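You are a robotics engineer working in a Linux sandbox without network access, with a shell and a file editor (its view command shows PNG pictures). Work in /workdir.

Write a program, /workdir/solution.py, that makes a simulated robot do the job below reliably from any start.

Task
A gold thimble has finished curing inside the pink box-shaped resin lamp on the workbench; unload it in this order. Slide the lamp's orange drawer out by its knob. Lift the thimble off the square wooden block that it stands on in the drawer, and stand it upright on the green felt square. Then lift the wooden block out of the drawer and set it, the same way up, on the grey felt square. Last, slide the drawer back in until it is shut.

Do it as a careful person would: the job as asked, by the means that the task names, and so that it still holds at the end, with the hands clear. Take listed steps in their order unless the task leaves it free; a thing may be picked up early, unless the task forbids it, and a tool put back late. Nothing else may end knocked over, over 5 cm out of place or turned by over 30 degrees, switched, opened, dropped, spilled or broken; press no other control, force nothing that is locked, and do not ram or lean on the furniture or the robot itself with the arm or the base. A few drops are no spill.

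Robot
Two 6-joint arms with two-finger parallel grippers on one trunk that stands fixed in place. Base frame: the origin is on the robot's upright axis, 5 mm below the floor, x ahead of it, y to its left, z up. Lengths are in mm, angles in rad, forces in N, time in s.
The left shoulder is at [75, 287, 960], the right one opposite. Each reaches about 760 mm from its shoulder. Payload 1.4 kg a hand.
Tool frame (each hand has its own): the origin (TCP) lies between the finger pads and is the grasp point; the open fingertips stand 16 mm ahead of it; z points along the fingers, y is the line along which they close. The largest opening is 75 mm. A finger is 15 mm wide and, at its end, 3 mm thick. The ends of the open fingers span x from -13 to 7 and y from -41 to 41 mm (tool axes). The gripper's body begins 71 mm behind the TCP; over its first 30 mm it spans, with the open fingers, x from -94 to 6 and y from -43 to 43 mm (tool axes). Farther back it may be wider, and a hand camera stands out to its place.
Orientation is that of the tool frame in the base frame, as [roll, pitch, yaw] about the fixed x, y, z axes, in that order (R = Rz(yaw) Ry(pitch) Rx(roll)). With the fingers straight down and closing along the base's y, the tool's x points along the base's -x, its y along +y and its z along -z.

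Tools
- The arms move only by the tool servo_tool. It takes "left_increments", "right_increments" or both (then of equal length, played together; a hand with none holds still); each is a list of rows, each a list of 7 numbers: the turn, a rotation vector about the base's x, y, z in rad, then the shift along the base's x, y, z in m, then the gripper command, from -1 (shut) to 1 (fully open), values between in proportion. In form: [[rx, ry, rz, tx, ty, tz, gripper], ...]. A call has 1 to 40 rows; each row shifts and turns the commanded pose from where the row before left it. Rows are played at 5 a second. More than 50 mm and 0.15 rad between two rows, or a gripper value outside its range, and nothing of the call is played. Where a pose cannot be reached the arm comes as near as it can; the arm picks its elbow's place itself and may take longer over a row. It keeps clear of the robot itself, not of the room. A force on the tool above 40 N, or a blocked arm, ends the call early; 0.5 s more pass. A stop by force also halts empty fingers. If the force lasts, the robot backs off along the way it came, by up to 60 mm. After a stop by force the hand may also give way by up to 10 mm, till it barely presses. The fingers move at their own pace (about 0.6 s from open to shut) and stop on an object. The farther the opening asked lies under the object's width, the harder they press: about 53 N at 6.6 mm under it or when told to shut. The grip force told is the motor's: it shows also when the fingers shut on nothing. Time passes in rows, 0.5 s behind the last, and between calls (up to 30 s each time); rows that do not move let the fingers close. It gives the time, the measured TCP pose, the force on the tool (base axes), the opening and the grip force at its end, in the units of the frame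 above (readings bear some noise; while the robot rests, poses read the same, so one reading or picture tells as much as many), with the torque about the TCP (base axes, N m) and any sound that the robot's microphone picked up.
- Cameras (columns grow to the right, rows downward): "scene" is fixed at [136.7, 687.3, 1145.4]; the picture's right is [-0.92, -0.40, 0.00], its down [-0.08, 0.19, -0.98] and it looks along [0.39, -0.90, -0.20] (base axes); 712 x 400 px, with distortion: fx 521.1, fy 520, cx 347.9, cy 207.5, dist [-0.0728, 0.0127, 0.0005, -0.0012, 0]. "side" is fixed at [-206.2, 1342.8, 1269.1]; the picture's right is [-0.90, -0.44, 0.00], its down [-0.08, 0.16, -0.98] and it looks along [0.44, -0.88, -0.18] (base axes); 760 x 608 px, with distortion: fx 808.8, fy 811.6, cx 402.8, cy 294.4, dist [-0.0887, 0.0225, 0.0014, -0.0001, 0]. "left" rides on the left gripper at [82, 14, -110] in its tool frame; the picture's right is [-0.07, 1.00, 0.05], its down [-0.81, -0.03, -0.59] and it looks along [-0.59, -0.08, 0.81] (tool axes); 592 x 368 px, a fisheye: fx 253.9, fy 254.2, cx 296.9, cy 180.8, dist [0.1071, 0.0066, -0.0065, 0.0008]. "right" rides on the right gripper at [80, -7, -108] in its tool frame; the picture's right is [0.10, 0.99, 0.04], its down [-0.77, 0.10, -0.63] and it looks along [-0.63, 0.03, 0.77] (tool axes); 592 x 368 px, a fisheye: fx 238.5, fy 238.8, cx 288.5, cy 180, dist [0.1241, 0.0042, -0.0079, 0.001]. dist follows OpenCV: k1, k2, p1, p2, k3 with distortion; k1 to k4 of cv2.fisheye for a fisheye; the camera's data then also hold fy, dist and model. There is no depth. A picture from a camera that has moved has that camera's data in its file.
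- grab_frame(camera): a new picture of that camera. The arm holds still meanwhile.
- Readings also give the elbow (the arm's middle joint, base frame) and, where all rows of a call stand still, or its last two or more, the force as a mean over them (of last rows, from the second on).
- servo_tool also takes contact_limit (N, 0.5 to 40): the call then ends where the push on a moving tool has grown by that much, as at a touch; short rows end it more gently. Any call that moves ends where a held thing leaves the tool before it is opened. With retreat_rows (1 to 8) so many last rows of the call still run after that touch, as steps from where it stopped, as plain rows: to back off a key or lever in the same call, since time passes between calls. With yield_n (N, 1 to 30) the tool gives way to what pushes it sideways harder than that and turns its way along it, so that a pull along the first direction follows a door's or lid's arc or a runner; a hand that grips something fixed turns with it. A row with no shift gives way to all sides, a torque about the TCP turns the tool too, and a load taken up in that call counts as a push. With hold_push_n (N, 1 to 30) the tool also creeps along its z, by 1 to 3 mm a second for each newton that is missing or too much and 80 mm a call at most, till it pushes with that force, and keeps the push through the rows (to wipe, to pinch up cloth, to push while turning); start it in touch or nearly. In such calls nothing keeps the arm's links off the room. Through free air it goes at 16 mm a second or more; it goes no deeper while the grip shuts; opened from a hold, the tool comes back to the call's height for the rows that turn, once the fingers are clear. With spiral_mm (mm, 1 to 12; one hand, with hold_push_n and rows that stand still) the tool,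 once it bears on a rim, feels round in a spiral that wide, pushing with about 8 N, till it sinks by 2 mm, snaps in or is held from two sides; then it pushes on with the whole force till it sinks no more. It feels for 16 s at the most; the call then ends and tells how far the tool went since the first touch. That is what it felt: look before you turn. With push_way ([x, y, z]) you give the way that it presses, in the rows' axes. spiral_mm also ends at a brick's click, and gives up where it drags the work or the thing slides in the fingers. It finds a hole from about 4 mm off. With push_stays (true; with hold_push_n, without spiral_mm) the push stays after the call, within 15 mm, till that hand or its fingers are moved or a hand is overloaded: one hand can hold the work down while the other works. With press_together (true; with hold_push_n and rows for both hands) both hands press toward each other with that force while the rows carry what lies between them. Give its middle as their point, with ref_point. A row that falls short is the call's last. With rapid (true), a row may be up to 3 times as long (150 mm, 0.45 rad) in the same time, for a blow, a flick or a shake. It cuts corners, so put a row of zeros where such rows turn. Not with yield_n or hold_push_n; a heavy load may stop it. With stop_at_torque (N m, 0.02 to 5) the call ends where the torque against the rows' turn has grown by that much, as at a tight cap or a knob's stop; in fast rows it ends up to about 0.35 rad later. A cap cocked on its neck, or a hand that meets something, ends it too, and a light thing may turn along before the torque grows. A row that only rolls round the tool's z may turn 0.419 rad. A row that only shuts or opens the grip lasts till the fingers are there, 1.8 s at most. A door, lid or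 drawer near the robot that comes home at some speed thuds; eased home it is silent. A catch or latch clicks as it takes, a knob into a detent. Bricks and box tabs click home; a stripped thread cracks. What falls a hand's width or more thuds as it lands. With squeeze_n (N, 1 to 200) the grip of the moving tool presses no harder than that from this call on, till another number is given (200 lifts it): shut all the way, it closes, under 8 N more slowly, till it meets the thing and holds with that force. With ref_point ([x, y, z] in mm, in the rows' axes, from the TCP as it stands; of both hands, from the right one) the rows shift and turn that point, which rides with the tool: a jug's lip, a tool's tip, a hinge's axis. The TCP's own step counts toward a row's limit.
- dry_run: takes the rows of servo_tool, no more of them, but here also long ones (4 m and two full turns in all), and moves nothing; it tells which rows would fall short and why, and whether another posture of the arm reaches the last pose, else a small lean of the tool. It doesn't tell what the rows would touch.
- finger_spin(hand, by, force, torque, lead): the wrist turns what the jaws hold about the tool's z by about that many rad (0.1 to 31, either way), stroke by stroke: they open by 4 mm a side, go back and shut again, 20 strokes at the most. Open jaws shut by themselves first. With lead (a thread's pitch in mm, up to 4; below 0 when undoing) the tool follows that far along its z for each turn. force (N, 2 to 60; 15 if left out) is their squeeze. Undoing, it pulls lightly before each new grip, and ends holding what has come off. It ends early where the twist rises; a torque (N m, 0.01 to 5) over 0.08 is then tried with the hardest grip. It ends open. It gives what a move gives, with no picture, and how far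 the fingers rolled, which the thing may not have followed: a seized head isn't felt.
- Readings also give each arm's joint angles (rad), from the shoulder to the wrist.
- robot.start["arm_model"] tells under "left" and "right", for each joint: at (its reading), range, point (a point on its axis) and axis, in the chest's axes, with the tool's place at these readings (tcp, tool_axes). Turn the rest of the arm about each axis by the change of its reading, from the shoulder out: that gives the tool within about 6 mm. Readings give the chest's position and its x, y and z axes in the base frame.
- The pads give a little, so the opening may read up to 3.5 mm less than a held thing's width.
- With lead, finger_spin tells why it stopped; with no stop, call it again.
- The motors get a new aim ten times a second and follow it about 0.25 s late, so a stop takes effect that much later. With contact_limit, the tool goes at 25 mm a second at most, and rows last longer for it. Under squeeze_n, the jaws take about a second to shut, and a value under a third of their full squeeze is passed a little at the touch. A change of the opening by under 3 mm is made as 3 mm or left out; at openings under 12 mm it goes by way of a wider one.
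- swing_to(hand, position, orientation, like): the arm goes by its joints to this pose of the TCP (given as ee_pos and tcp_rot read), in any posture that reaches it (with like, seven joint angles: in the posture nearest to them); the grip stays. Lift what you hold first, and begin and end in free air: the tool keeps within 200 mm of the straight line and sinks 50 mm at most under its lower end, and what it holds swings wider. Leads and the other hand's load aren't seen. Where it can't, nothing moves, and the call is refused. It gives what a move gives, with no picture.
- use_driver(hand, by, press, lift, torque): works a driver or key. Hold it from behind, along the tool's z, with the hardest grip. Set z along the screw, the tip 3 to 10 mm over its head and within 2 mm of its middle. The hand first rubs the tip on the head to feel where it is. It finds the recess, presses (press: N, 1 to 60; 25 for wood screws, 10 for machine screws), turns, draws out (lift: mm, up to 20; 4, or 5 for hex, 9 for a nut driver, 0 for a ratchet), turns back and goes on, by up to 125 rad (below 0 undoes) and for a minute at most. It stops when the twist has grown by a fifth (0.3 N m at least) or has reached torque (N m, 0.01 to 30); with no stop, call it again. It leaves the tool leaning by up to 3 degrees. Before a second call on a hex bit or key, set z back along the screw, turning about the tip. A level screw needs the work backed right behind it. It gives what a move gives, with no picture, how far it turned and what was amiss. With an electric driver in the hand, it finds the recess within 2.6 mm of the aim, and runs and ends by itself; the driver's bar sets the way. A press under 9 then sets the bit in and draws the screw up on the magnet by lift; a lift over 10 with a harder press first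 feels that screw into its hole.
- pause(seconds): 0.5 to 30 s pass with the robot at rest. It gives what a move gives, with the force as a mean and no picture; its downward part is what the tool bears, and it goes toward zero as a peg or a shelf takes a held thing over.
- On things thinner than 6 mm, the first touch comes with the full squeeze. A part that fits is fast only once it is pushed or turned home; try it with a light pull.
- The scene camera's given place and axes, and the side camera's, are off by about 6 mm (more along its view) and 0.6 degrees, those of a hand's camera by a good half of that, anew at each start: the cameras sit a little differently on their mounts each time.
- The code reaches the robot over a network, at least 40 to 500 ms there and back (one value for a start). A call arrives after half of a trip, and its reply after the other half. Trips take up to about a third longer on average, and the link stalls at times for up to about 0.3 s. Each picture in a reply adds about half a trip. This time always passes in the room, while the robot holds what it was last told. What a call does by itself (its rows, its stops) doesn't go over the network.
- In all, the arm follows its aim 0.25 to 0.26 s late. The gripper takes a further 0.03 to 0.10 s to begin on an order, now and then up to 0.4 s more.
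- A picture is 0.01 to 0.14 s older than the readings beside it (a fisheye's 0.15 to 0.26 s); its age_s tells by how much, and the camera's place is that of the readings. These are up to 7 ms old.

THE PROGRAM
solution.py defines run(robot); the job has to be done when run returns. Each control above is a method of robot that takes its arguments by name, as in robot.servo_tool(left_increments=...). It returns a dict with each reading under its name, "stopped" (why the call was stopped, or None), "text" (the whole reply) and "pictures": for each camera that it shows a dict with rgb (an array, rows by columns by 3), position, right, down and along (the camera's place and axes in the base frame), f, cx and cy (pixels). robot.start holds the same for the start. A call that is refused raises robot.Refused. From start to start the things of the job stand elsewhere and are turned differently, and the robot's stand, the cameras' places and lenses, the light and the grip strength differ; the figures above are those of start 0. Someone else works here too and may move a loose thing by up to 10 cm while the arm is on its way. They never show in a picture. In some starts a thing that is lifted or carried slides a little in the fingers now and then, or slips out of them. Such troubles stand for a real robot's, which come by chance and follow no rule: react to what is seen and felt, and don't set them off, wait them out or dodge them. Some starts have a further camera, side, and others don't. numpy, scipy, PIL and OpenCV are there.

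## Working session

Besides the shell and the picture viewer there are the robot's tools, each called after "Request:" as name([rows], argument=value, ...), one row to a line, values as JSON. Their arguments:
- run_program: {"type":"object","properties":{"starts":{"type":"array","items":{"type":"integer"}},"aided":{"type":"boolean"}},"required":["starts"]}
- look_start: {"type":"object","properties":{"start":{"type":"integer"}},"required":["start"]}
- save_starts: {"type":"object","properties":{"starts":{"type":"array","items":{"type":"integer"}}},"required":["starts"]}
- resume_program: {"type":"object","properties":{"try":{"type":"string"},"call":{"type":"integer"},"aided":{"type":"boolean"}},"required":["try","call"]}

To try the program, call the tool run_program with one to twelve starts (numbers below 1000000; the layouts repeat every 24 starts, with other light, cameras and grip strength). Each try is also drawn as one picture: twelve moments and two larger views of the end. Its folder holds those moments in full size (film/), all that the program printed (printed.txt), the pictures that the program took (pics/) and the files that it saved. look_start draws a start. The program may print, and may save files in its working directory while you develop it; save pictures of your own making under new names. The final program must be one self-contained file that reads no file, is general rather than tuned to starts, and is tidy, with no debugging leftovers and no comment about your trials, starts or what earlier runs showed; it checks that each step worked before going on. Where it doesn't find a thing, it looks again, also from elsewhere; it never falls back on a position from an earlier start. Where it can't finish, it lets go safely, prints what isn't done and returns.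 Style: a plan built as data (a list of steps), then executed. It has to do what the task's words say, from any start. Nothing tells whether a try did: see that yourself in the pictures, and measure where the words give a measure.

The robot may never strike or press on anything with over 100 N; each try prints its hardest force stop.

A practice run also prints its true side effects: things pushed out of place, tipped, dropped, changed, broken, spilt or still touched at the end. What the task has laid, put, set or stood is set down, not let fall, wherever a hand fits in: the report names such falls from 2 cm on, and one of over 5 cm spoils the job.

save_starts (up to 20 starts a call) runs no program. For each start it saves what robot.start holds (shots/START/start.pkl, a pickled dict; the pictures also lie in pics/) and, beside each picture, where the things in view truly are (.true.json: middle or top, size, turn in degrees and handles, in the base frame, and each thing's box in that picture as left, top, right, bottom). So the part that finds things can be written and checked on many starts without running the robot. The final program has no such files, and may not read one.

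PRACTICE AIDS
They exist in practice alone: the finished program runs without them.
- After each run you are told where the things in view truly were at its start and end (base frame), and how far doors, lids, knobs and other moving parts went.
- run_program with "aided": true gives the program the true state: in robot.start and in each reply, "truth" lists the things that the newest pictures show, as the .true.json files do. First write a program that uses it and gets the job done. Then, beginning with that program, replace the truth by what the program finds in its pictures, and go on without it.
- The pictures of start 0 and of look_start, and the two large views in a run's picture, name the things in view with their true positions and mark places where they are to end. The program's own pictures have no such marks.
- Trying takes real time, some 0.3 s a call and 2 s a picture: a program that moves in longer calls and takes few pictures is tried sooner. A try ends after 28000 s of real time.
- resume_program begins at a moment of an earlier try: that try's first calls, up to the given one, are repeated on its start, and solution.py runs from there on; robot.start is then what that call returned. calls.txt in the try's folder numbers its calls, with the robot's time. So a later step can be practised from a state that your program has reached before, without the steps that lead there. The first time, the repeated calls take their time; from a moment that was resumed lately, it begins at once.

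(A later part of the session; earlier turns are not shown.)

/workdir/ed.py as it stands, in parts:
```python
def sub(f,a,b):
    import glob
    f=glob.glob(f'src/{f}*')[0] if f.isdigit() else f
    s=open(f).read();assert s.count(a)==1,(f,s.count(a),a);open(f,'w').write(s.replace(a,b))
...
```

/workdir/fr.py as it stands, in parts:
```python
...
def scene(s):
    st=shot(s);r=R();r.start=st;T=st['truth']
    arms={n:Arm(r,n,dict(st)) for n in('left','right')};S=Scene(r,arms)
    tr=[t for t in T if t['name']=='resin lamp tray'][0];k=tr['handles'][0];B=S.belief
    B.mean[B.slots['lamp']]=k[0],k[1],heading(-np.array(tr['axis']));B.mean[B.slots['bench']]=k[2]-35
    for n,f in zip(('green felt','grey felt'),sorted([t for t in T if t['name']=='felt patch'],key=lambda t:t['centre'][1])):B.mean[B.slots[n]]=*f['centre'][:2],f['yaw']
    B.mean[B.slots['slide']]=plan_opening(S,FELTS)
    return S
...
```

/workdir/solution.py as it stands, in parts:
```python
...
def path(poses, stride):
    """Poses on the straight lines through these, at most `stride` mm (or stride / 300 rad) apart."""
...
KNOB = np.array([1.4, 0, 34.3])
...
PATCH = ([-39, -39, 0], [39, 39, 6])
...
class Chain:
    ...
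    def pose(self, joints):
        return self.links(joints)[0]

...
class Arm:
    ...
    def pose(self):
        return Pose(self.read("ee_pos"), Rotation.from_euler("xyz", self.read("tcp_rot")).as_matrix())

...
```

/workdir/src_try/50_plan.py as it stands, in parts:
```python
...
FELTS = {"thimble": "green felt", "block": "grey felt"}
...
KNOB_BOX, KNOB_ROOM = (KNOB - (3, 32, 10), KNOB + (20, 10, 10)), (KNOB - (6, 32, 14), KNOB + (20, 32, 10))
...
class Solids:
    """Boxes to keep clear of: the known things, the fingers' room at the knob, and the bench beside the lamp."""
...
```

```bash
cd /workdir && cp src_try/50_plan.py src/50_plan.py && cat > /tmp/e.py <<'EOF'
import sys; sys.path.insert(0,'/workdir')
from ed import sub
sub('50', "KNOB_BOX, KNOB_ROOM = (KNOB - (3, 32, 10), KNOB + (20, 10, 10)), (KNOB - (6, 32, 14), KNOB + (20, 32, 10))",
 "KNOB_ROOM = (KNOB - (6, 32, 14), KNOB + (20, 32, 10))\nTIGHT_KNOB_ROOM = (KNOB - (3, 32, 10), KNOB + (20, 10, 10))")
sub('50', "top, solids, bare = scene.pose(FELTS[name]) @ (Z * PATCH[1][2]), Solids(scene), Solids(scene, KNOB_BOX)",
 "top, solids, tight = scene.pose(FELTS[name]) @ (Z * PATCH[1][2]), Solids(scene), Solids(scene, TIGHT_KNOB_ROOM)")
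sub('50', "bare.crowding", "tight.crowding")
sub('60', "JUST_OUT - 5", "JUST_OUT - 6")
sub('60', "JUST_OUT - 7", "JUST_OUT - 8")
EOF
python /tmp/e.py; ./build.sh; awk 'length>120' solution.py; diff -r src_045 src; python pt8.py src 1 | tail -30
```

```text
1483 solution.py
diff -r src_045/40_scene.py src/40_scene.py
162c162
<     def landing(self, name, origin, ray, height):
---
>     def landing(self, name, origin, ray, height, overhang=0):
168c168
<             if support != name and (local > low[:2]).all() and (local < high[:2]).all():
---
>             if support != name and (local + overhang > low[:2]).all() and (local - overhang < high[:2]).all():
269c269,272
<         """For each posture, how well the thimble's outline shows round a gold patch near a place, and its pose."""
---
>         """For each posture, how well the thimble's outline shows round a gold patch near a place, and its pose.
> 
>         At the edge of a support, the outline's size tells whether the thimble is on it or behind it.
>         """
272,273c275,277
<         def posed(pixel, axes):
<             middle = scene.landing("thimble", camera.position, camera.axes @ picture.rays(pixel)[0], 9.5)[0]
---
>         def posed(pixel, level, axes):
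>             ray = camera.axes @ picture.rays(pixel)[0]
>             middle = camera.position + ray * (level - camera.position[2]) / min(ray[2], -1e-3)
276,278c280,282
<         def guess(pixel, axes):
<             score, shift = picture.best_rim(self.seen("thimble", scene.belief, pose=posed(pixel, axes)))
<             pose = posed(pixel + shift, axes)
---
>         def guess(pixel, level, axes):
>             score, shift = picture.best_rim(self.seen("thimble", scene.belief, pose=posed(pixel, level, axes)))
>             pose = posed(pixel + shift, level, axes)
284,288c288,295
<             upright = posed(pixel, np.eye(3))
<             if np.linalg.norm(upright.position - near) < 3 * radius:
<                 cover = picture.covered(self.seen("thimble", scene.belief, pose=upright))
<                 if (cover & region).sum() > 0.25 * (cover | region).sum():
<                     patches.append([guess(pixel, axes) for axes in THIMBLE_POSTURES])
---
>             ray = camera.axes @ picture.rays(pixel)[0]
>             landings = [scene.landing("thimble", camera.position, ray, 9.5, overhang)[0] for overhang in (-6, 12)]
>             for level in {round(spot[2], 1) for spot in landings}:
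>                 upright = posed(pixel, level, np.eye(3))
>                 if np.linalg.norm(upright.position - near) < 4 * radius:
>                     cover = picture.covered(self.seen("thimble", scene.belief, pose=upright))
>                     if (cover & region).sum() > 0.25 * (cover | region).sum():
>                         patches.append([guess(pixel, level, axes) for axes in THIMBLE_POSTURES])
diff -r src_045/50_plan.py src/50_plan.py
13a14
> TIGHT_KNOB_ROOM = (KNOB - (3, 32, 10), KNOB + (20, 10, 10))
16,17c17
<           ("drawer", FRONT_PLATE), ("drawer", KNOB_ROOM), ("drawer", TRAY),
<           ("thimble", ([-9, -9, 0], [9, 9, 23])), ("block", BLOCK)]
---
>           ("drawer", FRONT_PLATE), ("drawer", TRAY), ("thimble", ([-9, -9, 0], [9, 9, 23])), ("block", BLOCK)]
37,38c37,38
<     def __init__(self, scene):
<         self.boxes = [(name, scene.pose(name).inverse(), low, high) for name, (low, high) in SOLIDS]
---
>     def __init__(self, scene, knob=KNOB_ROOM):
>         self.boxes = [(name, scene.pose(name).inverse(), *box) for name, box in [*SOLIDS, ("drawer", knob)]]
149c149
<             tips = thing.position + turn(Z * (straight + swing) * DEG) @ ((pitch - 43) / 4, 0, 4.5)
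---
>             tips = thing.position + turn(Z * (straight + swing) * DEG) @ ((pitch - 33) / 3, 0, 4.5)
184c184
<     top, solids = scene.pose(FELTS[name]) @ (Z * PATCH[1][2]), Solids(scene)
---
>     top, solids, tight = scene.pose(FELTS[name]) @ (Z * PATCH[1][2]), Solids(scene), Solids(scene, TIGHT_KNOB_ROOM)
195c195
<         costs = (np.linalg.norm(shifts, axis=1) + solids.crowding(arm, stand @ grasp, opening, [name], shifts)
---
>         costs = (np.linalg.norm(shifts, axis=1) + tight.crowding(arm, stand @ grasp, opening, [name], shifts)
diff -r src_045/60_job.py src/60_job.py
343,344c343,344
<     def centre(self, name):
<         """If the open drawer kept a thing off its felt's middle, push the drawer half in and move the thing there."""
---
>     def centre(self, name, tolerance, opening):
>         """Set a thing down anew if it is too far off its felt's middle, with the drawer at most this far out."""
348,350c348,351
<         if name in scene.lost or np.linalg.norm(scene.relative(name, FELTS[name]).position - Z * PATCH[1][2]) > 15:
<             if scene.slide > HALF_OUT + 10:
<                 self.slide_drawer(HALF_OUT)
---
>         miss = np.linalg.norm(scene.relative(name, FELTS[name]).position - Z * PATCH[1][2])
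>         if name in scene.lost or miss > tolerance:
>             if scene.slide > opening + 10:
>                 self.slide_drawer(opening)
403a405
>     ("move the thimble inward if it is at its felt's edge", Job.centre, ("thimble", 28, FULLY_OUT)),
405c407
<     ("move the block to its felt's middle if it is far off it", Job.centre, ("block",)),
---
>     ("move the block inward if it is at its felt's edge", Job.centre, ("block", 15, HALF_OUT)),
19 slide  86 l felt in drawer [-4. -8.] thimble in drawer [-23.   2.] in felt [-21.   4.] yaw    0 pitch 46 knob room 13.2 kz [ 0.75  0.39 -0.53]
19 slide  86 r felt in drawer [-4. -8.] thimble in drawer [-26.  -6.] in felt [-22.  -4.] yaw   16 pitch 47 knob room  4.4 kz [ 0.75  0.31 -0.58]
19 slide  88 l felt in drawer [-2. -8.] thimble in drawer [-21.   2.] in felt [-21.   4.] yaw    0 pitch 46 knob room 12.4 kz [ 0.75  0.39 -0.53]
19 slide  88 r felt in drawer [-2. -8.] thimble in drawer [-27.  -6.] in felt [-25.  -5.] yaw   16 pitch 47 knob room  5.1 kz [ 0.75  0.31 -0.58]
19 slide  91 l felt in drawer [ 1. -8.] thimble in drawer [-20.   4.] in felt [-24.   5.] yaw    0 pitch 46 knob room 13.6 kz [ 0.75  0.39 -0.53]
19 slide  91 r felt in drawer [ 1. -8.] thimble in drawer [-27.  -5.] in felt [-28.  -5.] yaw   16 pitch 47 knob room  4.8 kz [ 0.75  0.39 -0.53]
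9 slide 101 r felt in drawer [ -5. -44.] thimble in drawer [ -8. -45.] in felt [1. 3.] yaw   39 pitch 45 knob room  6.9 kz [ 0.79  0.2  -0.58]
16 slide  89 r felt in drawer [ -4. -35.] thimble in drawer [-13. -42.] in felt [-10.   7.] yaw   28 pitch 48 knob room  5.4 kz [ 0.79  0.2  -0.58]
17 slide 101 r felt in drawer [-16. -21.] thimble in drawer [-22. -22.] in felt [-0. -6.] yaw   -1 pitch 36 knob room  6.0 kz [ 0.53  0.66 -0.53]
true clearance of default grasp; rows y, cols x [-32, -28, -24, -20, -16, -12, -8, -4, 0, 4, 8]
  12  27  25  23  21  19  17  15  14  13  12  12
   6  24  22  20  18  16  14  12   9   8   7   7
   0  20  17  15  13  11   9   7   5   3   2   2
  -6  15  13  10   8   6   4   2   1   1   1   1
 -12  11   9   6   4   2   1   1   0   1   1   1
 -18   9   6   4   1   1   1   1   1   1   1   1
 -24   6   4   1   1   1   1   0   1   1   1   0
 -30   4   1   1   1   1   1   1   2   1   1   0
 -36   2   1   2   1   1   2   2   3   3   4   4
 -42   2   2   3   4   5   6   6   7   7   8   9
 -48   4   5   7   8   9  10  10  11  12  12  13
 -54   8   9  11  11  12  14  14  15  16  16  17
```

Request:
run_program(starts=[9619,12019,12016,12017,12009,12005,12022,12021,12012,12043,12002,12023])

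```text
start 9619: the program ran to its end; ended at 299 s after 203 calls; force stops 0; side effects: none; picture: runs/049_start9619/film.png
truly, at the start (base frame, mm): resin lamp tray middle [731.0, 35.0, 886.0], slid to 0.0 (shut 0.0, open 105.0); felt patch middle [574.0, 8.0, 870.0], turned -10.0 degrees; printing block middle [737.0, 35.0, 892.0], turned -83.0 degrees; felt patch middle [521.0, 218.0, 870.0], turned -96.0 degrees; felt flower middle [428.0, 210.0, 869.0], turned -82.0 degrees; resin pendant middle [477.0, -32.0, 870.0], turned -84.0 degrees; wooden tag middle [411.0, 374.0, 869.0], turned -107.0 degrees; resin pendant middle [467.0, 29.0, 870.0], turned -132.0 degrees; glue gun dock power switch middle [645.0, 216.0, 891.0], turned to -10.0 degrees (shut -10.0, open 10.0); glue gun trigger middle [692.0, 252.0, 966.0], slid to -0.0 (shut 0.0, open 9.0); tape cassette middle [567.0, -362.0, 875.0], turned -48.0 degrees; leather patch middle [392.0, 579.0, 869.0], turned -83.0 degrees; glue gun dock middle [687.0, 251.0, 887.0], turned -83.0 degrees
truly, at the end (base frame, mm): resin lamp tray middle [731.0, 35.0, 886.0], slid to 0.0 (shut 0.0, open 105.0); thimble middle [550.0, 17.0, 883.0], turned -72.0 degrees; felt patch middle [574.0, 8.0, 870.0], turned -10.0 degrees; printing block middle [514.0, 220.0, 884.0], turned -100.0 degrees; felt patch middle [521.0, 218.0, 870.0], turned -96.0 degrees; felt flower middle [428.0, 210.0, 869.0], turned -82.0 degrees; wooden tag middle [411.0, 374.0, 869.0], turned -107.0 degrees; tape cassette middle [567.0, -362.0, 875.0], turned -48.0 degrees; resin pendant middle [477.0, -32.0, 870.0], turned -84.0 degrees; resin pendant middle [467.0, 29.0, 870.0], turned -132.0 degrees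; glue gun dock power switch middle [645.0, 216.0, 891.0], turned to -10.0 degrees (shut -10.0, open 10.0); chipboard tag middle [531.0, -441.0, 868.0], turned -75.0 degrees; glue gun trigger middle [692.0, 252.0, 966.0], slid to -0.0 (shut 0.0, open 9.0); glue gun middle [717.0, 255.0, 956.0], turned -83.0 degrees; glue gun dock middle [687.0, 251.0, 887.0], turned -83.0 degrees; rubber stamp middle [621.0, -443.0, 902.0], turned -89.0 degrees
truly, parts that move: resin lamp tray slides from 0 (shut) to 105 (open) mm: 0 at the start, 0 to 99.9 on the way, 0 at the end; glue gun dock power switch turns from -10 (shut) to 10 (open) degrees: -10 at the start, -10 to -10 on the way, -10 at the end; glue gun trigger slides from 0 (shut) to 9 (open) mm: -0 at the start, -0 to -0 on the way, -0 at the end; embosser crank turns from 0 (shut) to 1080 (open) degrees: 0 at the start, 0 to 0 on the way, 0 at the end; embosser roller turns from 0 (shut) to 360 (open) degrees: 0 at the start, 0 to 0 on the way, 0 at the end; label printer print key slides from 0 (shut) to 3 (open) mm: -0 at the start, -0 to -0 on the way, -0 at the end; resin lamp start key slides from 0 (shut) to 3 (open) mm: -0 at the start, -0 to -0 on the way, -0 at the end; label printer text key slides from 0 (shut) to 3 (open) mm: -0 at the start, -0 to -0 on the way, -0 at the end
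Done: find the lamp and the felts
Done: slide the drawer out
Done: stand the thimble on the green felt
Done: move the thimble inward if it is at its felt's edge
Trouble with 'set the block on the grey felt': stopped in row 1 (left hand): the held thing left the tool; the commanded pose is now the measured one
Done: set the block on the grey felt
Done: move the block inward if it is at its felt's edge
Done: slide the drawer shut
Done: see that the thimble still stands on its felt
Done: see that the block is still on its felt
Done: see that the block is the same way up

start 12019: the program ran to its end; ended at 253 s after 154 calls; force stops 0; side effects: none; picture: runs/049_start12019/film.png
truly, at the start (base frame, mm): resin lamp tray middle [731.0, 35.0, 886.0], slid to 0.0 (shut 0.0, open 105.0); thimble middle [737.0, 35.0, 914.0], turned -83.0 degrees; felt patch middle [574.0, 8.0, 870.0], turned -10.0 degrees; printing block middle [737.0, 35.0, 892.0], turned -83.0 degrees; felt patch middle [521.0, 218.0, 870.0], turned -96.0 degrees; tape cassette middle [567.0, -362.0, 875.0], turned -48.0 degrees; chipboard tag middle [531.0, -441.0, 868.0], turned -75.0 degrees; felt flower middle [428.0, 210.0, 869.0], turned -82.0 degrees; rubber stamp middle [621.0, -443.0, 902.0], turned -89.0 degrees; resin pendant middle [467.0, 29.0, 870.0], turned -132.0 degrees; resin pendant middle [477.0, -32.0, 870.0], turned -84.0 degrees; wooden tag middle [411.0, 374.0, 869.0], turned -107.0 degrees; sign board middle [558.0, -589.0, 873.0], turned -83.0 degrees; ink pad middle [717.0, -416.0, 873.0], turned -135.0 degrees; label printer print key middle [727.0, -222.0, 918.0], slid to -0.0 (shut 0.0, open 3.0); label printer text key middle [719.0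, -153.0, 918.0], slid to -0.0 (shut 0.0, open 3.0)
truly, at the end (base frame, mm): resin lamp tray middle [732.0, 35.0, 886.0], slid to 0.0 (shut 0.0, open 105.0); thimble middle [552.0, 16.0, 883.0], turned -58.0 degrees; felt patch middle [575.0, 8.0, 870.0], turned -10.0 degrees; printing block middle [524.0, 218.0, 884.0], turned -98.0 degrees; felt patch middle [521.0, 218.0, 870.0], turned -96.0 degrees; felt flower middle [428.0, 210.0, 869.0], turned -82.0 degrees; wooden tag middle [411.0, 374.0, 869.0], turned -107.0 degrees; resin pendant middle [477.0, -32.0, 870.0], turned -84.0 degrees; tape cassette middle [567.0, -362.0, 875.0], turned -48.0 degrees; resin pendant middle [467.0, 29.0, 870.0], turned -132.0 degrees; glue gun dock power switch middle [645.0, 216.0, 891.0], turned to -10.0 degrees (shut -10.0, open 10.0); chipboard tag middle [531.0, -441.0, 868.0], turned -75.0 degrees; glue gun trigger middle [692.0, 252.0, 966.0], slid to -0.0 (shut 0.0, open 9.0); glue gun middle [717.0, 255.0, 956.0], turned -83.0 degrees; rubber stamp middle [621.0, -443.0, 902.0], turned -89.0 degrees; glue gun dock middle [687.0, 251.0, 887.0], turned -83.0 degrees
truly, parts that move: resin lamp tray slides from 0 (shut) to 105 (open) mm: 0 at the start, 0 to 102.9 on the way, 0 at the end; label printer print key slides from 0 (shut) to 3 (open) mm: -0 at the start, -0 to -0 on the way, -0 at the end; label printer text key slides from 0 (shut) to 3 (open) mm: -0 at the start, -0 to -0 on the way, -0 at the end; glue gun dock power switch turns from -10 (shut) to 10 (open) degrees: -10 at the start, -10 to -10 on the way, -10 at the end; glue gun trigger slides from 0 (shut) to 9 (open) mm: -0 at the start, -0 to -0 on the way, -0 at the end; resin lamp start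 key slides from 0 (shut) to 3 (open) mm: -0 at the start, -0 to -0 on the way, -0 at the end
Done: find the lamp and the felts
Done: slide the drawer out
Done: stand the thimble on the green felt
Done: move the thimble inward if it is at its felt's edge
Done: set the block on the grey felt
Done: move the block inward if it is at its felt's edge
Done: slide the drawer shut
Done: see that the thimble still stands on its felt
Done: see that the block is still on its felt
Done: see that the block is the same way up

start 12016: the program ran to its end; ended at 216 s after 157 calls; force stops 0; side effects: none; picture: runs/049_start12016/film.png
truly, at the start (base frame, mm): resin lamp tray middle [706.0, 6.0, 885.0], slid to 0.0 (shut 0.0, open 105.0); felt patch middle [546.0, -41.0, 869.0], turned 81.0 degrees; printing block middle [711.0, 6.0, 891.0], turned -86.0 degrees; felt patch middle [497.0, 235.0, 869.0], turned -18.0 degrees; felt flower middle [404.0, 201.0, 868.0], turned -80.0 degrees; resin pendant middle [439.0, -56.0, 869.0], turned -101.0 degrees; wooden tag middle [399.0, 309.0, 868.0], turned -60.0 degrees; resin pendant middle [429.0, 15.0, 869.0], turned -69.0 degrees; glue gun dock power switch middle [627.0, 190.0, 890.0], turned to -10.0 degrees (shut -10.0, open 10.0); glue gun trigger middle [675.0, 224.0, 965.0], slid to -0.0 (shut 0.0, open 9.0); glue gun dock middle [670.0, 224.0, 886.0], turned -86.0 degrees; glue gun middle [700.0, 226.0, 955.0], turned -86.0 degrees; chipboard tag middle [455.0, -423.0, 867.0], turned -80.0 degrees; tape cassette middle [524.0, -382.0, 874.0], turned -141.0 degrees; leather patch middle [389.0, 563.0, 868.0], turned -86.0 degrees
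truly, at the end (base frame, mm): resin lamp tray middle [706.0, 6.0, 885.0], slid to 0.0 (shut 0.0, open 105.0); thimble middle [540.0, -52.0, 883.0], turned -73.0 degrees; felt patch middle [547.0, -41.0, 869.0], turned 81.0 degrees; printing block middle [500.0, 236.0, 884.0], turned -99.0 degrees; felt patch middle [497.0, 235.0, 869.0], turned -18.0 degrees; felt flower middle [404.0, 201.0, 868.0], turned -80.0 degrees; wooden tag middle [399.0, 309.0, 868.0], turned -60.0 degrees; resin pendant middle [439.0, -56.0, 869.0], turned -101.0 degrees; chipboard tag middle [455.0, -423.0, 867.0], turned -80.0 degrees; tape cassette middle [524.0, -382.0, 874.0], turned -141.0 degrees; resin pendant middle [429.0, 15.0, 869.0], turned -69.0 degrees; glue gun dock power switch middle [627.0, 190.0, 890.0], turned to -10.0 degrees (shut -10.0, open 10.0); glue gun trigger middle [675.0, 224.0, 965.0], slid to -0.0 (shut 0.0, open 9.0); glue gun middle [700.0, 226.0, 955.0], turned -86.0 degrees; glue gun dock middle [670.0, 224.0, 886.0], turned -86.0 degrees; label printer print key middle [690.0, -251.0, 918.0], slid to -0.0 (shut 0.0, open 3.0)
truly, parts that move: resin lamp tray slides from 0 (shut) to 105 (open) mm: 0 at the start, 0 to 103.2 on the way, 0 at the end; glue gun dock power switch turns from -10 (shut) to 10 (open) degrees: -10 at the start, -10 to -10 on the way, -10 at the end; glue gun trigger slides from 0 (shut) to 9 (open) mm: -0 at the start, -0 to -0 on the way, -0 at the end; embosser crank turns from 0 (shut) to 1080 (open) degrees: 0 at the start, 0 to 0 on the way, 0 at the end; embosser roller turns from 0 (shut) to 360 (open) degrees: 0 at the start, 0 to 0 on the way, 0 at the end; label printer text key slides from 0 (shut) to 3 (open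) mm: -0 at the start, -0 to -0 on the way, -0 at the end; label printer print key slides from 0 (shut) to 3 (open) mm: -0 at the start, -0 to -0 on the way, -0 at the end; resin lamp start key slides from 0 (shut) to 3 (open) mm: -0 at the start, -0 to -0 on the way, -0 at the end
Done: find the lamp and the felts
Done: slide the drawer out
Done: stand the thimble on the green felt
Done: move the thimble inward if it is at its felt's edge
Done: set the block on the grey felt
Done: move the block inward if it is at its felt's edge
Done: slide the drawer shut
Done: see that the thimble still stands on its felt
Done: see that the block is still on its felt
Done: see that the block is the same way up

start 12017: the program ran to its end; ended at 239 s after 160 calls; force stops 0; side effects: none; picture: runs/049_start12017/film.png
truly, at the start (base frame, mm): resin lamp tray middle [680.0, -50.0, 874.0], slid to 0.0 (shut 0.0, open 105.0); thimble middle [686.0, -51.0, 904.0], turned -95.0 degrees; felt patch middle [492.0, -56.0, 858.0], turned -86.0 degrees; printing block middle [686.0, -51.0, 880.0], turned -95.0 degrees; felt patch middle [483.0, 98.0, 858.0], turned -48.0 degrees; resin pendant middle [405.0, -63.0, 859.0], turned -95.0 degrees; resin pendant middle [399.0, 3.0, 859.0], turned -126.0 degrees; felt flower middle [432.0, 199.0, 858.0], turned -93.0 degrees; tape cassette middle [428.0, -341.0, 863.0], turned -88.0 degrees; chipboard tag middle [402.0, -415.0, 857.0], turned -92.0 degrees; wooden tag middle [467.0, 322.0, 858.0], turned -37.0 degrees; label printer text key middle [630.0, -232.0, 907.0], slid to -0.0 (shut 0.0, open 3.0); label printer print key middle [624.0, -302.0, 907.0], slid to -0.0 (shut 0.0, open 3.0); rubber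 stamp middle [541.0, -405.0, 890.0], turned -153.0 degrees; resin lamp start key middle [671.0, -100.0, 947.0], slid to -0.0 (shut 0.0, open 3.0); glue gun dock power switch middle [631.0, 144.0, 880.0], turned to -10.0 degrees (shut -10.0, open 10.0)
truly, at the end (base frame, mm): resin lamp tray middle [679.0, -49.0, 874.0], slid to 0.0 (shut 0.0, open 105.0); thimble middle [489.0, -60.0, 872.0], turned -105.0 degrees; felt patch middle [492.0, -56.0, 858.0], turned -86.0 degrees; printing block middle [484.0, 97.0, 873.0], turned -47.0 degrees; felt patch middle [483.0, 98.0, 858.0], turned -48.0 degrees; felt flower middle [432.0, 199.0, 858.0], turned -93.0 degrees; tape cassette middle [428.0, -341.0, 863.0], turned -88.0 degrees; wooden tag middle [467.0, 322.0, 858.0], turned -37.0 degrees; resin pendant middle [405.0, -63.0, 859.0], turned -95.0 degrees; chipboard tag middle [402.0, -415.0, 857.0], turned -92.0 degrees; label printer text key middle [630.0, -232.0, 907.0], slid to -0.0 (shut 0.0, open 3.0); rubber stamp middle [541.0, -405.0, 890.0], turned -153.0 degrees; label printer print key middle [624.0, -302.0, 907.0], slid to -0.0 (shut 0.0, open 3.0); resin pendant middle [399.0, 3.0, 859.0], turned -126.0 degrees; glue gun dock power switch middle [631.0, 144.0, 880.0], turned to -10.0 degrees (shut -10.0, open 10.0); glue gun trigger middle [684.0, 170.0, 955.0], slid to -0.0 (shut 0.0, open 9.0)
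truly, parts that move: resin lamp tray slides from 0 (shut) to 105 (open) mm: 0 at the start, 0 to 102.4 on the way, 0 at the end; label printer text key slides from 0 (shut) to 3 (open) mm: -0 at the start, -0 to -0 on the way, -0 at the end; label printer print key slides from 0 (shut) to 3 (open) mm: -0 at the start, -0 to -0 on the way, -0 at the end; resin lamp start key slides from 0 (shut) to 3 (open) mm: -0 at the start, -0 to -0 on the way, -0 at the end; glue gun dock power switch turns from -10 (shut) to 10 (open) degrees: -10 at the start, -10 to -10 on the way, -10 at the end; glue gun trigger slides from 0 (shut) to 9 (open) mm: -0 at the start, -0 to -0 on the way, -0 at the end; embosser crank turns from 0 (shut) to 1080 (open) degrees: 0 at the start, 0 to 0 on the way, 0 at the end
Done: find the lamp and the felts
Done: slide the drawer out
Done: stand the thimble on the green felt
Done: move the thimble inward if it is at its felt's edge
Done: set the block on the grey felt
Done: move the block inward if it is at its felt's edge
Done: slide the drawer shut
Done: see that the thimble still stands on its felt
Done: see that the block is still on its felt
Done: see that the block is the same way up

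start 12009: the program ran to its end; ended at 231 s after 150 calls; force stops 0; side effects: none; picture: runs/049_start12009/film.png
truly, at the start (base frame, mm): resin lamp tray middle [715.0, -46.0, 887.0], slid to 0.0 (shut 0.0, open 105.0); felt patch middle [538.0, -86.0, 870.0], turned 142.0 degrees; printing block middle [721.0, -46.0, 893.0], turned -91.0 degrees; felt patch middle [438.0, 94.0, 870.0], turned 89.0 degrees; resin pendant middle [427.0, -86.0, 871.0], turned -37.0 degrees; felt flower middle [441.0, 192.0, 870.0], turned -87.0 degrees; resin pendant middle [432.0, -13.0, 871.0], turned -128.0 degrees; tape cassette middle [515.0, -327.0, 876.0], turned -109.0 degrees; wooden tag middle [460.0, 293.0, 870.0], turned -100.0 degrees; chipboard tag middle [461.0, -486.0, 869.0], turned -75.0 degrees; label printer text key middle [677.0, -230.0, 919.0], slid to -0.0 (shut 0.0, open 3.0); label printer print key middle [675.0, -300.0, 919.0], slid to -0.0 (shut 0.0, open 3.0); glue gun dock power switch middle [655.0, 146.0, 892.0], turned to -10.0 degrees (shut -10.0, open 10.0)
truly, at the end (base frame, mm): resin lamp tray middle [716.0, -46.0, 887.0], slid to 0.0 (shut 0.0, open 105.0); thimble middle [534.0, -84.0, 885.0], turned -91.0 degrees; felt patch middle [538.0, -86.0, 870.0], turned 142.0 degrees; printing block middle [439.0, 90.0, 885.0], turned -43.0 degrees; felt patch middle [438.0, 94.0, 870.0], turned 89.0 degrees; felt flower middle [441.0, 192.0, 870.0], turned -87.0 degrees; wooden tag middle [460.0, 293.0, 870.0], turned -100.0 degrees; tape cassette middle [515.0, -327.0, 876.0], turned -109.0 degrees; resin pendant middle [427.0, -86.0, 871.0], turned -37.0 degrees; resin pendant middle [432.0, -13.0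, 871.0], turned -128.0 degrees; label printer text key middle [677.0, -230.0, 919.0], slid to -0.0 (shut 0.0, open 3.0); chipboard tag middle [461.0, -486.0, 869.0], turned -75.0 degrees; label printer print key middle [675.0, -300.0, 919.0], slid to -0.0 (shut 0.0, open 3.0); glue gun dock power switch middle [655.0, 146.0, 892.0], turned to -10.0 degrees (shut -10.0, open 10.0); glue gun trigger middle [706.0, 174.0, 967.0], slid to -0.0 (shut 0.0, open 9.0); rubber stamp middle [640.0, -437.0, 903.0], turned -110.0 degrees
truly, parts that move: resin lamp tray slides from 0 (shut) to 105 (open) mm: 0 at the start, 0 to 101.6 on the way, 0 at the end; label printer text key slides from 0 (shut) to 3 (open) mm: -0 at the start, -0 to -0 on the way, -0 at the end; label printer print key slides from 0 (shut) to 3 (open) mm: -0 at the start, -0 to -0 on the way, -0 at the end; glue gun dock power switch turns from -10 (shut) to 10 (open) degrees: -10 at the start, -10 to -10 on the way, -10 at the end; glue gun trigger slides from 0 (shut) to 9 (open) mm: -0 at the start, -0 to -0 on the way, -0 at the end; embosser crank turns from 0 (shut) to 1080 (open) degrees: 0 at the start, 0 to 0 on the way, 0 at the end; resin lamp start key slides from 0 (shut) to 3 (open) mm: -0 at the start, -0 to -0 on the way, -0 at the end
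Done: find the lamp and the felts
Done: slide the drawer out
Done: stand the thimble on the green felt
Done: move the thimble inward if it is at its felt's edge
Done: set the block on the grey felt
Done: move the block inward if it is at its felt's edge
Done: slide the drawer shut
Done: see that the thimble still stands on its felt
Done: see that the block is still on its felt
Done: see that the block is the same way up

start 12005: the program ran to its end; ended at 219 s after 160 calls; force stops 0; side effects: none; picture: runs/049_start12005/film.png
truly, at the start (base frame, mm): resin lamp tray middle [728.0, 92.0, 873.0], slid to 0.0 (shut 0.0, open 105.0); felt patch middle [485.0, -178.0, 857.0], turned 113.0 degrees; printing block middle [733.0, 92.0, 879.0], turned -83.0 degrees; felt patch middle [466.0, 180.0, 857.0], turned -18.0 degrees; resin pendant middle [440.0, 86.0, 858.0], turned -65.0 degrees; felt flower middle [444.0, 279.0, 857.0], turned -80.0 degrees; resin pendant middle [464.0, 25.0, 858.0], turned -98.0 degrees; wooden tag middle [402.0, 387.0, 857.0], turned -29.0 degrees; tape cassette middle [563.0, -256.0, 862.0], turned -30.0 degrees; glue gun dock power switch middle [642.0, 273.0, 879.0], turned to -10.0 degrees (shut -10.0, open 10.0); chipboard tag middle [487.0, -355.0, 856.0], turned -84.0 degrees; glue gun trigger middle [689.0, 309.0, 954.0], slid to -0.0 (shut 0.0, open 9.0); glue gun dock middle [684.0, 308.0, 874.0], turned -83.0 degrees
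truly, at the end (base frame, mm): resin lamp tray middle [728.0, 92.0, 873.0], slid to 0.0 (shut 0.0, open 105.0); thimble middle [482.0, -180.0, 871.0], turned -100.0 degrees; felt patch middle [486.0, -178.0, 857.0], turned 113.0 degrees; printing block middle [468.0, 183.0, 872.0], turned -108.0 degrees; felt patch middle [466.0, 180.0, 857.0], turned -18.0 degrees; felt flower middle [444.0, 279.0, 857.0], turned -80.0 degrees; wooden tag middle [402.0, 387.0, 857.0], turned -29.0 degrees; chipboard tag middle [487.0, -355.0, 856.0], turned -84.0 degrees; resin pendant middle [440.0, 86.0, 858.0], turned -65.0 degrees; tape cassette middle [563.0, -256.0, 862.0], turned -30.0 degrees; resin pendant middle [464.0, 25.0, 858.0], turned -98.0 degrees; glue gun dock power switch middle [642.0, 273.0, 879.0], turned to -10.0 degrees (shut -10.0, open 10.0); rubber stamp middle [629.0, -330.0, 889.0], turned -90.0 degrees; glue gun trigger middle [689.0, 309.0, 954.0], slid to -0.0 (shut 0.0, open 9.0); glue gun middle [713.0, 311.0, 943.0], turned -83.0 degrees; glue gun dock middle [684.0, 308.0, 874.0], turned -83.0 degrees
truly, parts that move: resin lamp tray slides from 0 (shut) to 105 (open) mm: 0 at the start, 0 to 99.9 on the way, 0 at the end; glue gun dock power switch turns from -10 (shut) to 10 (open) degrees: -10 at the start, -10 to -10 on the way, -10 at the end; glue gun trigger slides from 0 (shut) to 9 (open) mm: -0 at the start, -0 to -0 on the way, -0 at the end; resin lamp start key slides from 0 (shut) to 3 (open) mm: -0 at the start, -0 to -0 on the way, -0 at the end; label printer print key slides from 0 (shut) to 3 (open) mm: -0 at the start, -0 to -0 on the way, -0 at the end; label printer text key slides from 0 (shut) to 3 (open) mm: -0 at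 the start, -0 to -0 on the way, -0 at the end; embosser crank turns from 0 (shut) to 1080 (open) degrees: 0 at the start, 0 to 0 on the way, 0 at the end
Done: find the lamp and the felts
Done: slide the drawer out
Done: stand the thimble on the green felt
Done: move the thimble inward if it is at its felt's edge
Done: set the block on the grey felt
Done: move the block inward if it is at its felt's edge
Done: slide the drawer shut
Done: see that the thimble still stands on its felt
Done: see that the block is still on its felt
Done: see that the block is the same way up

start 12022: the program ran to its end; ended at 249 s after 170 calls; force stops 0; side effects: none; picture: runs/049_start12022/film.png
truly, at the start (base frame, mm): resin lamp tray middle [728.0, 61.0, 878.0], slid to 0.0 (shut 0.0, open 105.0); thimble middle [734.0, 61.0, 908.0], turned -86.0 degrees; felt patch middle [546.0, -152.0, 862.0], turned 11.0 degrees; printing block middle [734.0, 61.0, 884.0], turned -86.0 degrees; felt patch middle [487.0, 158.0, 862.0], turned -77.0 degrees; felt flower middle [431.0, 264.0, 862.0], turned -87.0 degrees; resin pendant middle [443.0, 58.0, 863.0], turned -65.0 degrees; resin pendant middle [465.0, -8.0, 863.0], turned -57.0 degrees; wooden tag middle [433.0, 394.0, 862.0], turned -62.0 degrees; chipboard tag middle [493.0, -359.0, 861.0], turned -107.0 degrees; glue gun dock power switch middle [649.0, 245.0, 884.0], turned to -10.0 degrees (shut -10.0, open 10.0); tape cassette middle [558.0, -297.0, 867.0], turned -139.0 degrees; glue gun trigger middle [697.0, 279.0, 959.0], slid to -0.0 (shut 0.0, open 9.0); glue gun dock middle [692.0, 279.0, 879.0], turned -86.0 degrees
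truly, at the end (base frame, mm): resin lamp tray middle [728.0, 62.0, 878.0], slid to 0.0 (shut 0.0, open 105.0); thimble middle [546.0, -155.0, 876.0], turned -99.0 degrees; felt patch middle [546.0, -152.0, 862.0], turned 11.0 degrees; printing block middle [484.0, 159.0, 877.0], turned -108.0 degrees; felt patch middle [487.0, 158.0, 862.0], turned -77.0 degrees; felt flower middle [431.0, 264.0, 862.0], turned -87.0 degrees; wooden tag middle [433.0, 394.0, 862.0], turned -62.0 degrees; chipboard tag middle [493.0, -359.0, 861.0], turned -107.0 degrees; tape cassette middle [558.0, -297.0, 867.0], turned -139.0 degrees; resin pendant middle [443.0, 58.0, 863.0], turned -65.0 degrees; resin pendant middle [465.0, -8.0, 863.0], turned -57.0 degrees; glue gun dock power switch middle [649.0, 245.0, 884.0], turned to -10.0 degrees (shut -10.0, open 10.0); glue gun trigger middle [697.0, 279.0, 959.0], slid to -0.0 (shut 0.0, open 9.0); rubber stamp middle [617.0, -398.0, 894.0], turned -103.0 degrees; glue gun middle [722.0, 281.0, 948.0], turned -86.0 degrees; glue gun dock middle [692.0, 279.0, 879.0], turned -86.0 degrees
truly, parts that move: resin lamp tray slides from 0 (shut) to 105 (open) mm: 0 at the start, 0 to 101.6 on the way, 0 at the end; glue gun dock power switch turns from -10 (shut) to 10 (open) degrees: -10 at the start, -10 to -10 on the way, -10 at the end; glue gun trigger slides from 0 (shut) to 9 (open) mm: -0 at the start, -0 to -0 on the way, -0 at the end; resin lamp start key slides from 0 (shut) to 3 (open) mm: -0 at the start, -0 to -0 on the way, -0 at the end; label printer text key slides from 0 (shut) to 3 (open) mm: -0 at the start, -0 to -0 on the way, -0 at the end; label printer print key slides from 0 (shut) to 3 (open) mm: -0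 at the start, -0 to -0 on the way, -0 at the end; embosser crank turns from 0 (shut) to 1080 (open) degrees: 0 at the start, 0 to 0 on the way, 0 at the end
Done: find the lamp and the felts
Done: slide the drawer out
Done: stand the thimble on the green felt
Done: move the thimble inward if it is at its felt's edge
Trouble with 'set the block on the grey felt': stopped in row 4 (left hand): the held thing left the tool; the commanded pose is now the measured one
Done: set the block on the grey felt
Done: move the block inward if it is at its felt's edge
Done: slide the drawer shut
Done: see that the thimble still stands on its felt
Done: see that the block is still on its felt
Done: see that the block is the same way up

start 12021: the program ran to its end; ended at 352 s after 206 calls; force stops 0; side effects: none; picture: runs/049_start12021/film.png
truly, at the start (base frame, mm): resin lamp tray middle [721.0, -42.0, 887.0], slid to 0.0 (shut 0.0, open 105.0); felt patch middle [424.0, -167.0, 871.0], turned -103.0 degrees; printing block middle [726.0, -43.0, 893.0], turned -95.0 degrees; felt patch middle [549.0, 0.0, 871.0], turned -142.0 degrees; resin pendant middle [453.0, -68.0, 871.0], turned -96.0 degrees; resin pendant middle [445.0, 1.0, 871.0], turned -75.0 degrees; felt flower middle [478.0, 205.0, 870.0], turned -93.0 degrees; chipboard tag middle [411.0, -416.0, 869.0], turned -98.0 degrees; wooden tag middle [504.0, 259.0, 870.0], turned -61.0 degrees; tape cassette middle [503.0, -367.0, 876.0], turned -39.0 degrees; label printer text key middle [672.0, -224.0, 919.0], slid to -0.0 (shut 0.0, open 3.0); label printer print key middle [666.0, -294.0, 919.0], slid to -0.0 (shut 0.0, open 3.0); rubber stamp middle [607.0, -417.0, 903.0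], turned -105.0 degrees; glue gun dock power switch middle [671.0, 152.0, 892.0], turned to -10.0 degrees (shut -10.0, open 10.0); resin lamp start key middle [712.0, -92.0, 959.0], slid to -0.0 (shut 0.0, open 3.0)
truly, at the end (base frame, mm): resin lamp tray middle [723.0, -41.0, 887.0], slid to 0.0 (shut 0.0, open 105.0); thimble middle [425.0, -168.0, 885.0], turned -99.0 degrees; felt patch middle [424.0, -167.0, 871.0], turned -103.0 degrees; printing block middle [545.0, 0.0, 885.0], turned -33.0 degrees; felt patch middle [549.0, 0.0, 871.0], turned -142.0 degrees; felt flower middle [478.0, 205.0, 870.0], turned -93.0 degrees; wooden tag middle [504.0, 259.0, 870.0], turned -61.0 degrees; chipboard tag middle [411.0, -416.0, 869.0], turned -98.0 degrees; tape cassette middle [503.0, -367.0, 876.0], turned -39.0 degrees; resin pendant middle [453.0, -68.0, 871.0], turned -96.0 degrees; resin pendant middle [445.0, 1.0, 871.0], turned -75.0 degrees; glue gun dock power switch middle [671.0, 152.0, 892.0], turned to -10.0 degrees (shut -10.0, open 10.0); label printer print key middle [666.0, -294.0, 919.0], slid to -0.0 (shut 0.0, open 3.0); label printer text key middle [672.0, -224.0, 919.0], slid to -0.0 (shut 0.0, open 3.0); rubber stamp middle [607.0, -417.0, 903.0], turned -105.0 degrees; glue gun trigger middle [724.0, 178.0, 967.0], slid to -0.0 (shut 0.0, open 9.0)
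truly, parts that move: resin lamp tray slides from 0 (shut) to 105 (open) mm: 0 at the start, 0 to 104.9 on the way, 0 at the end; label printer text key slides from 0 (shut) to 3 (open) mm: -0 at the start, -0 to -0 on the way, -0 at the end; label printer print key slides from 0 (shut) to 3 (open) mm: -0 at the start, -0 to -0 on the way, -0 at the end; glue gun dock power switch turns from -10 (shut) to 10 (open) degrees: -10 at the start, -10 to -10 on the way, -10 at the end; resin lamp start key slides from 0 (shut) to 3 (open) mm: -0 at the start, -0 to -0 on the way, -0 at the end; glue gun trigger slides from 0 (shut) to 9 (open) mm: -0 at the start, -0 to -0 on the way, -0 at the end; embosser crank turns from 0 (shut) to 1080 (open) degrees: 0 at the start, 0 to 0 on the way, 0 at the end; label printer lid turns from 0 (shut) to 100 (open) degrees: -0 at the start, -0 to -0 on the way, -0 at the end
Done: find the lamp and the felts
Done: slide the drawer out
Done: stand the thimble on the green felt
Done: move the thimble inward if it is at its felt's edge
Done: set the block on the grey felt
Done: move the block inward if it is at its felt's edge
Done: slide the drawer shut
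Done: see that the thimble still stands on its felt
Done: see that the block is still on its felt
Done: see that the block is the same way up

start 12012: the program ran to its end; ended at 272 s after 202 calls; force stops 0; side effects: none; picture: runs/049_start12012/film.png
truly, at the start (base frame, mm): resin lamp tray middle [752.0, -35.0, 879.0], slid to 0.0 (shut 0.0, open 105.0); felt patch middle [559.0, -244.0, 862.0], turned -104.0 degrees; printing block middle [757.0, -35.0, 885.0], turned -88.0 degrees; felt patch middle [589.0, 60.0, 862.0], turned 138.0 degrees; resin pendant middle [475.0, -96.0, 863.0], turned -66.0 degrees; resin pendant middle [471.0, -15.0, 863.0], turned -66.0 degrees; felt flower middle [476.0, 177.0, 862.0], turned -93.0 degrees; wooden tag middle [494.0, 312.0, 862.0], turned -71.0 degrees; tape cassette middle [559.0, -384.0, 868.0], turned -52.0 degrees; chipboard tag middle [489.0, -459.0, 861.0], turned -96.0 degrees; label printer text key middle [723.0, -221.0, 911.0], slid to -0.0 (shut 0.0, open 3.0)
truly, at the end (base frame, mm): resin lamp tray middle [751.0, -35.0, 879.0], slid to 0.0 (shut 0.0, open 105.0); thimble middle [555.0, -246.0, 875.0], turned -116.0 degrees; felt patch middle [559.0, -244.0, 862.0], turned -104.0 degrees; printing block middle [586.0, 63.0, 877.0], turned -114.0 degrees; felt patch middle [589.0, 61.0, 862.0], turned 139.0 degrees; felt flower middle [476.0, 177.0, 862.0], turned -93.0 degrees; wooden tag middle [494.0, 312.0, 862.0], turned -71.0 degrees; resin pendant middle [475.0, -96.0, 863.0], turned -66.0 degrees; tape cassette middle [559.0, -384.0, 868.0], turned -52.0 degrees; resin pendant middle [471.0, -15.0, 863.0], turned -66.0 degrees; chipboard tag middle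 [489.0, -459.0, 861.0], turned -96.0 degrees; leather patch middle [459.0, 536.0, 862.0], turned -88.0 degrees; glue gun dock power switch middle [681.0, 152.0, 884.0], turned to -10.0 degrees (shut -10.0, open 10.0); rubber stamp middle [602.0, -470.0, 895.0], turned -144.0 degrees; glue gun trigger middle [730.0, 184.0, 959.0], slid to -0.0 (shut 0.0, open 9.0); label printer text key middle [723.0, -221.0, 911.0], slid to -0.0 (shut 0.0, open 3.0)
truly, parts that move: resin lamp tray slides from 0 (shut) to 105 (open) mm: 0 at the start, 0 to 105 on the way, 0 at the end; label printer text key slides from 0 (shut) to 3 (open) mm: -0 at the start, -0 to -0 on the way, -0 at the end; glue gun dock power switch turns from -10 (shut) to 10 (open) degrees: -10 at the start, -10 to -10 on the way, -10 at the end; glue gun trigger slides from 0 (shut) to 9 (open) mm: -0 at the start, -0 to -0 on the way, -0 at the end; embosser crank turns from 0 (shut) to 1080 (open) degrees: 0 at the start, 0 to 0 on the way, 0 at the end; label printer print key slides from 0 (shut) to 3 (open) mm: -0 at the start, -0 to -0 on the way, -0 at the end; resin lamp start key slides from 0 (shut) to 3 (open) mm: -0 at the start, -0 to -0 on the way, -0 at the end
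Done: find the lamp and the felts
Done: slide the drawer out
Done: stand the thimble on the green felt
Done: move the thimble inward if it is at its felt's edge
Done: set the block on the grey felt
Done: move the block inward if it is at its felt's edge
Done: slide the drawer shut
Done: see that the thimble still stands on its felt
Done: see that the block is still on its felt
Done: see that the block is the same way up

start 12043: the program ran to its end; ended at 314 s after 182 calls; force stops 0; side effects: none; picture: runs/049_start12043/film.png
truly, at the start (base frame, mm): resin lamp tray middle [731.0, 35.0, 886.0], slid to 0.0 (shut 0.0, open 105.0); felt patch middle [574.0, 8.0, 870.0], turned -10.0 degrees; printing block middle [737.0, 36.0, 892.0], turned -83.0 degrees; felt patch middle [521.0, 218.0, 870.0], turned -96.0 degrees; felt flower middle [428.0, 210.0, 869.0], turned -82.0 degrees; resin pendant middle [477.0, -32.0, 870.0], turned -84.0 degrees; wooden tag middle [411.0, 374.0, 869.0], turned -107.0 degrees; resin pendant middle [467.0, 29.0, 870.0], turned -132.0 degrees; glue gun dock power switch middle [645.0, 216.0, 891.0], turned to -10.0 degrees (shut -10.0, open 10.0); glue gun trigger middle [692.0, 252.0, 966.0], slid to -0.0 (shut 0.0, open 9.0); tape cassette middle [567.0, -362.0, 875.0], turned -48.0 degrees; leather patch middle [392.0, 579.0, 869.0], turned -83.0 degrees; glue gun dock middle [687.0, 251.0, 887.0], turned -83.0 degrees
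truly, at the end (base frame, mm): resin lamp tray middle [737.0, 36.0, 886.0], slid to 0.0 (shut 0.0, open 105.0); thimble middle [556.0, 14.0, 883.0], turned -63.0 degrees; felt patch middle [575.0, 8.0, 870.0], turned -10.0 degrees; printing block middle [523.0, 218.0, 884.0], turned -100.0 degrees; felt patch middle [521.0, 218.0, 870.0], turned -96.0 degrees; felt flower middle [428.0, 210.0, 869.0], turned -82.0 degrees; wooden tag middle [411.0, 374.0, 869.0], turned -107.0 degrees; tape cassette middle [567.0, -362.0, 875.0], turned -48.0 degrees; resin pendant middle [477.0, -32.0, 870.0], turned -84.0 degrees; resin pendant middle [467.0, 29.0, 870.0], turned -132.0 degrees; glue gun dock power switch middle [645.0, 216.0, 891.0], turned to -10.0 degrees (shut -10.0, open 10.0); chipboard tag middle [531.0, -441.0, 868.0], turned -75.0 degrees; glue gun trigger middle [692.0, 252.0, 966.0], slid to -0.0 (shut 0.0, open 9.0); glue gun middle [717.0, 255.0, 956.0], turned -83.0 degrees; glue gun dock middle [687.0, 251.0, 887.0], turned -83.0 degrees; rubber stamp middle [621.0, -442.0, 902.0], turned -89.0 degrees
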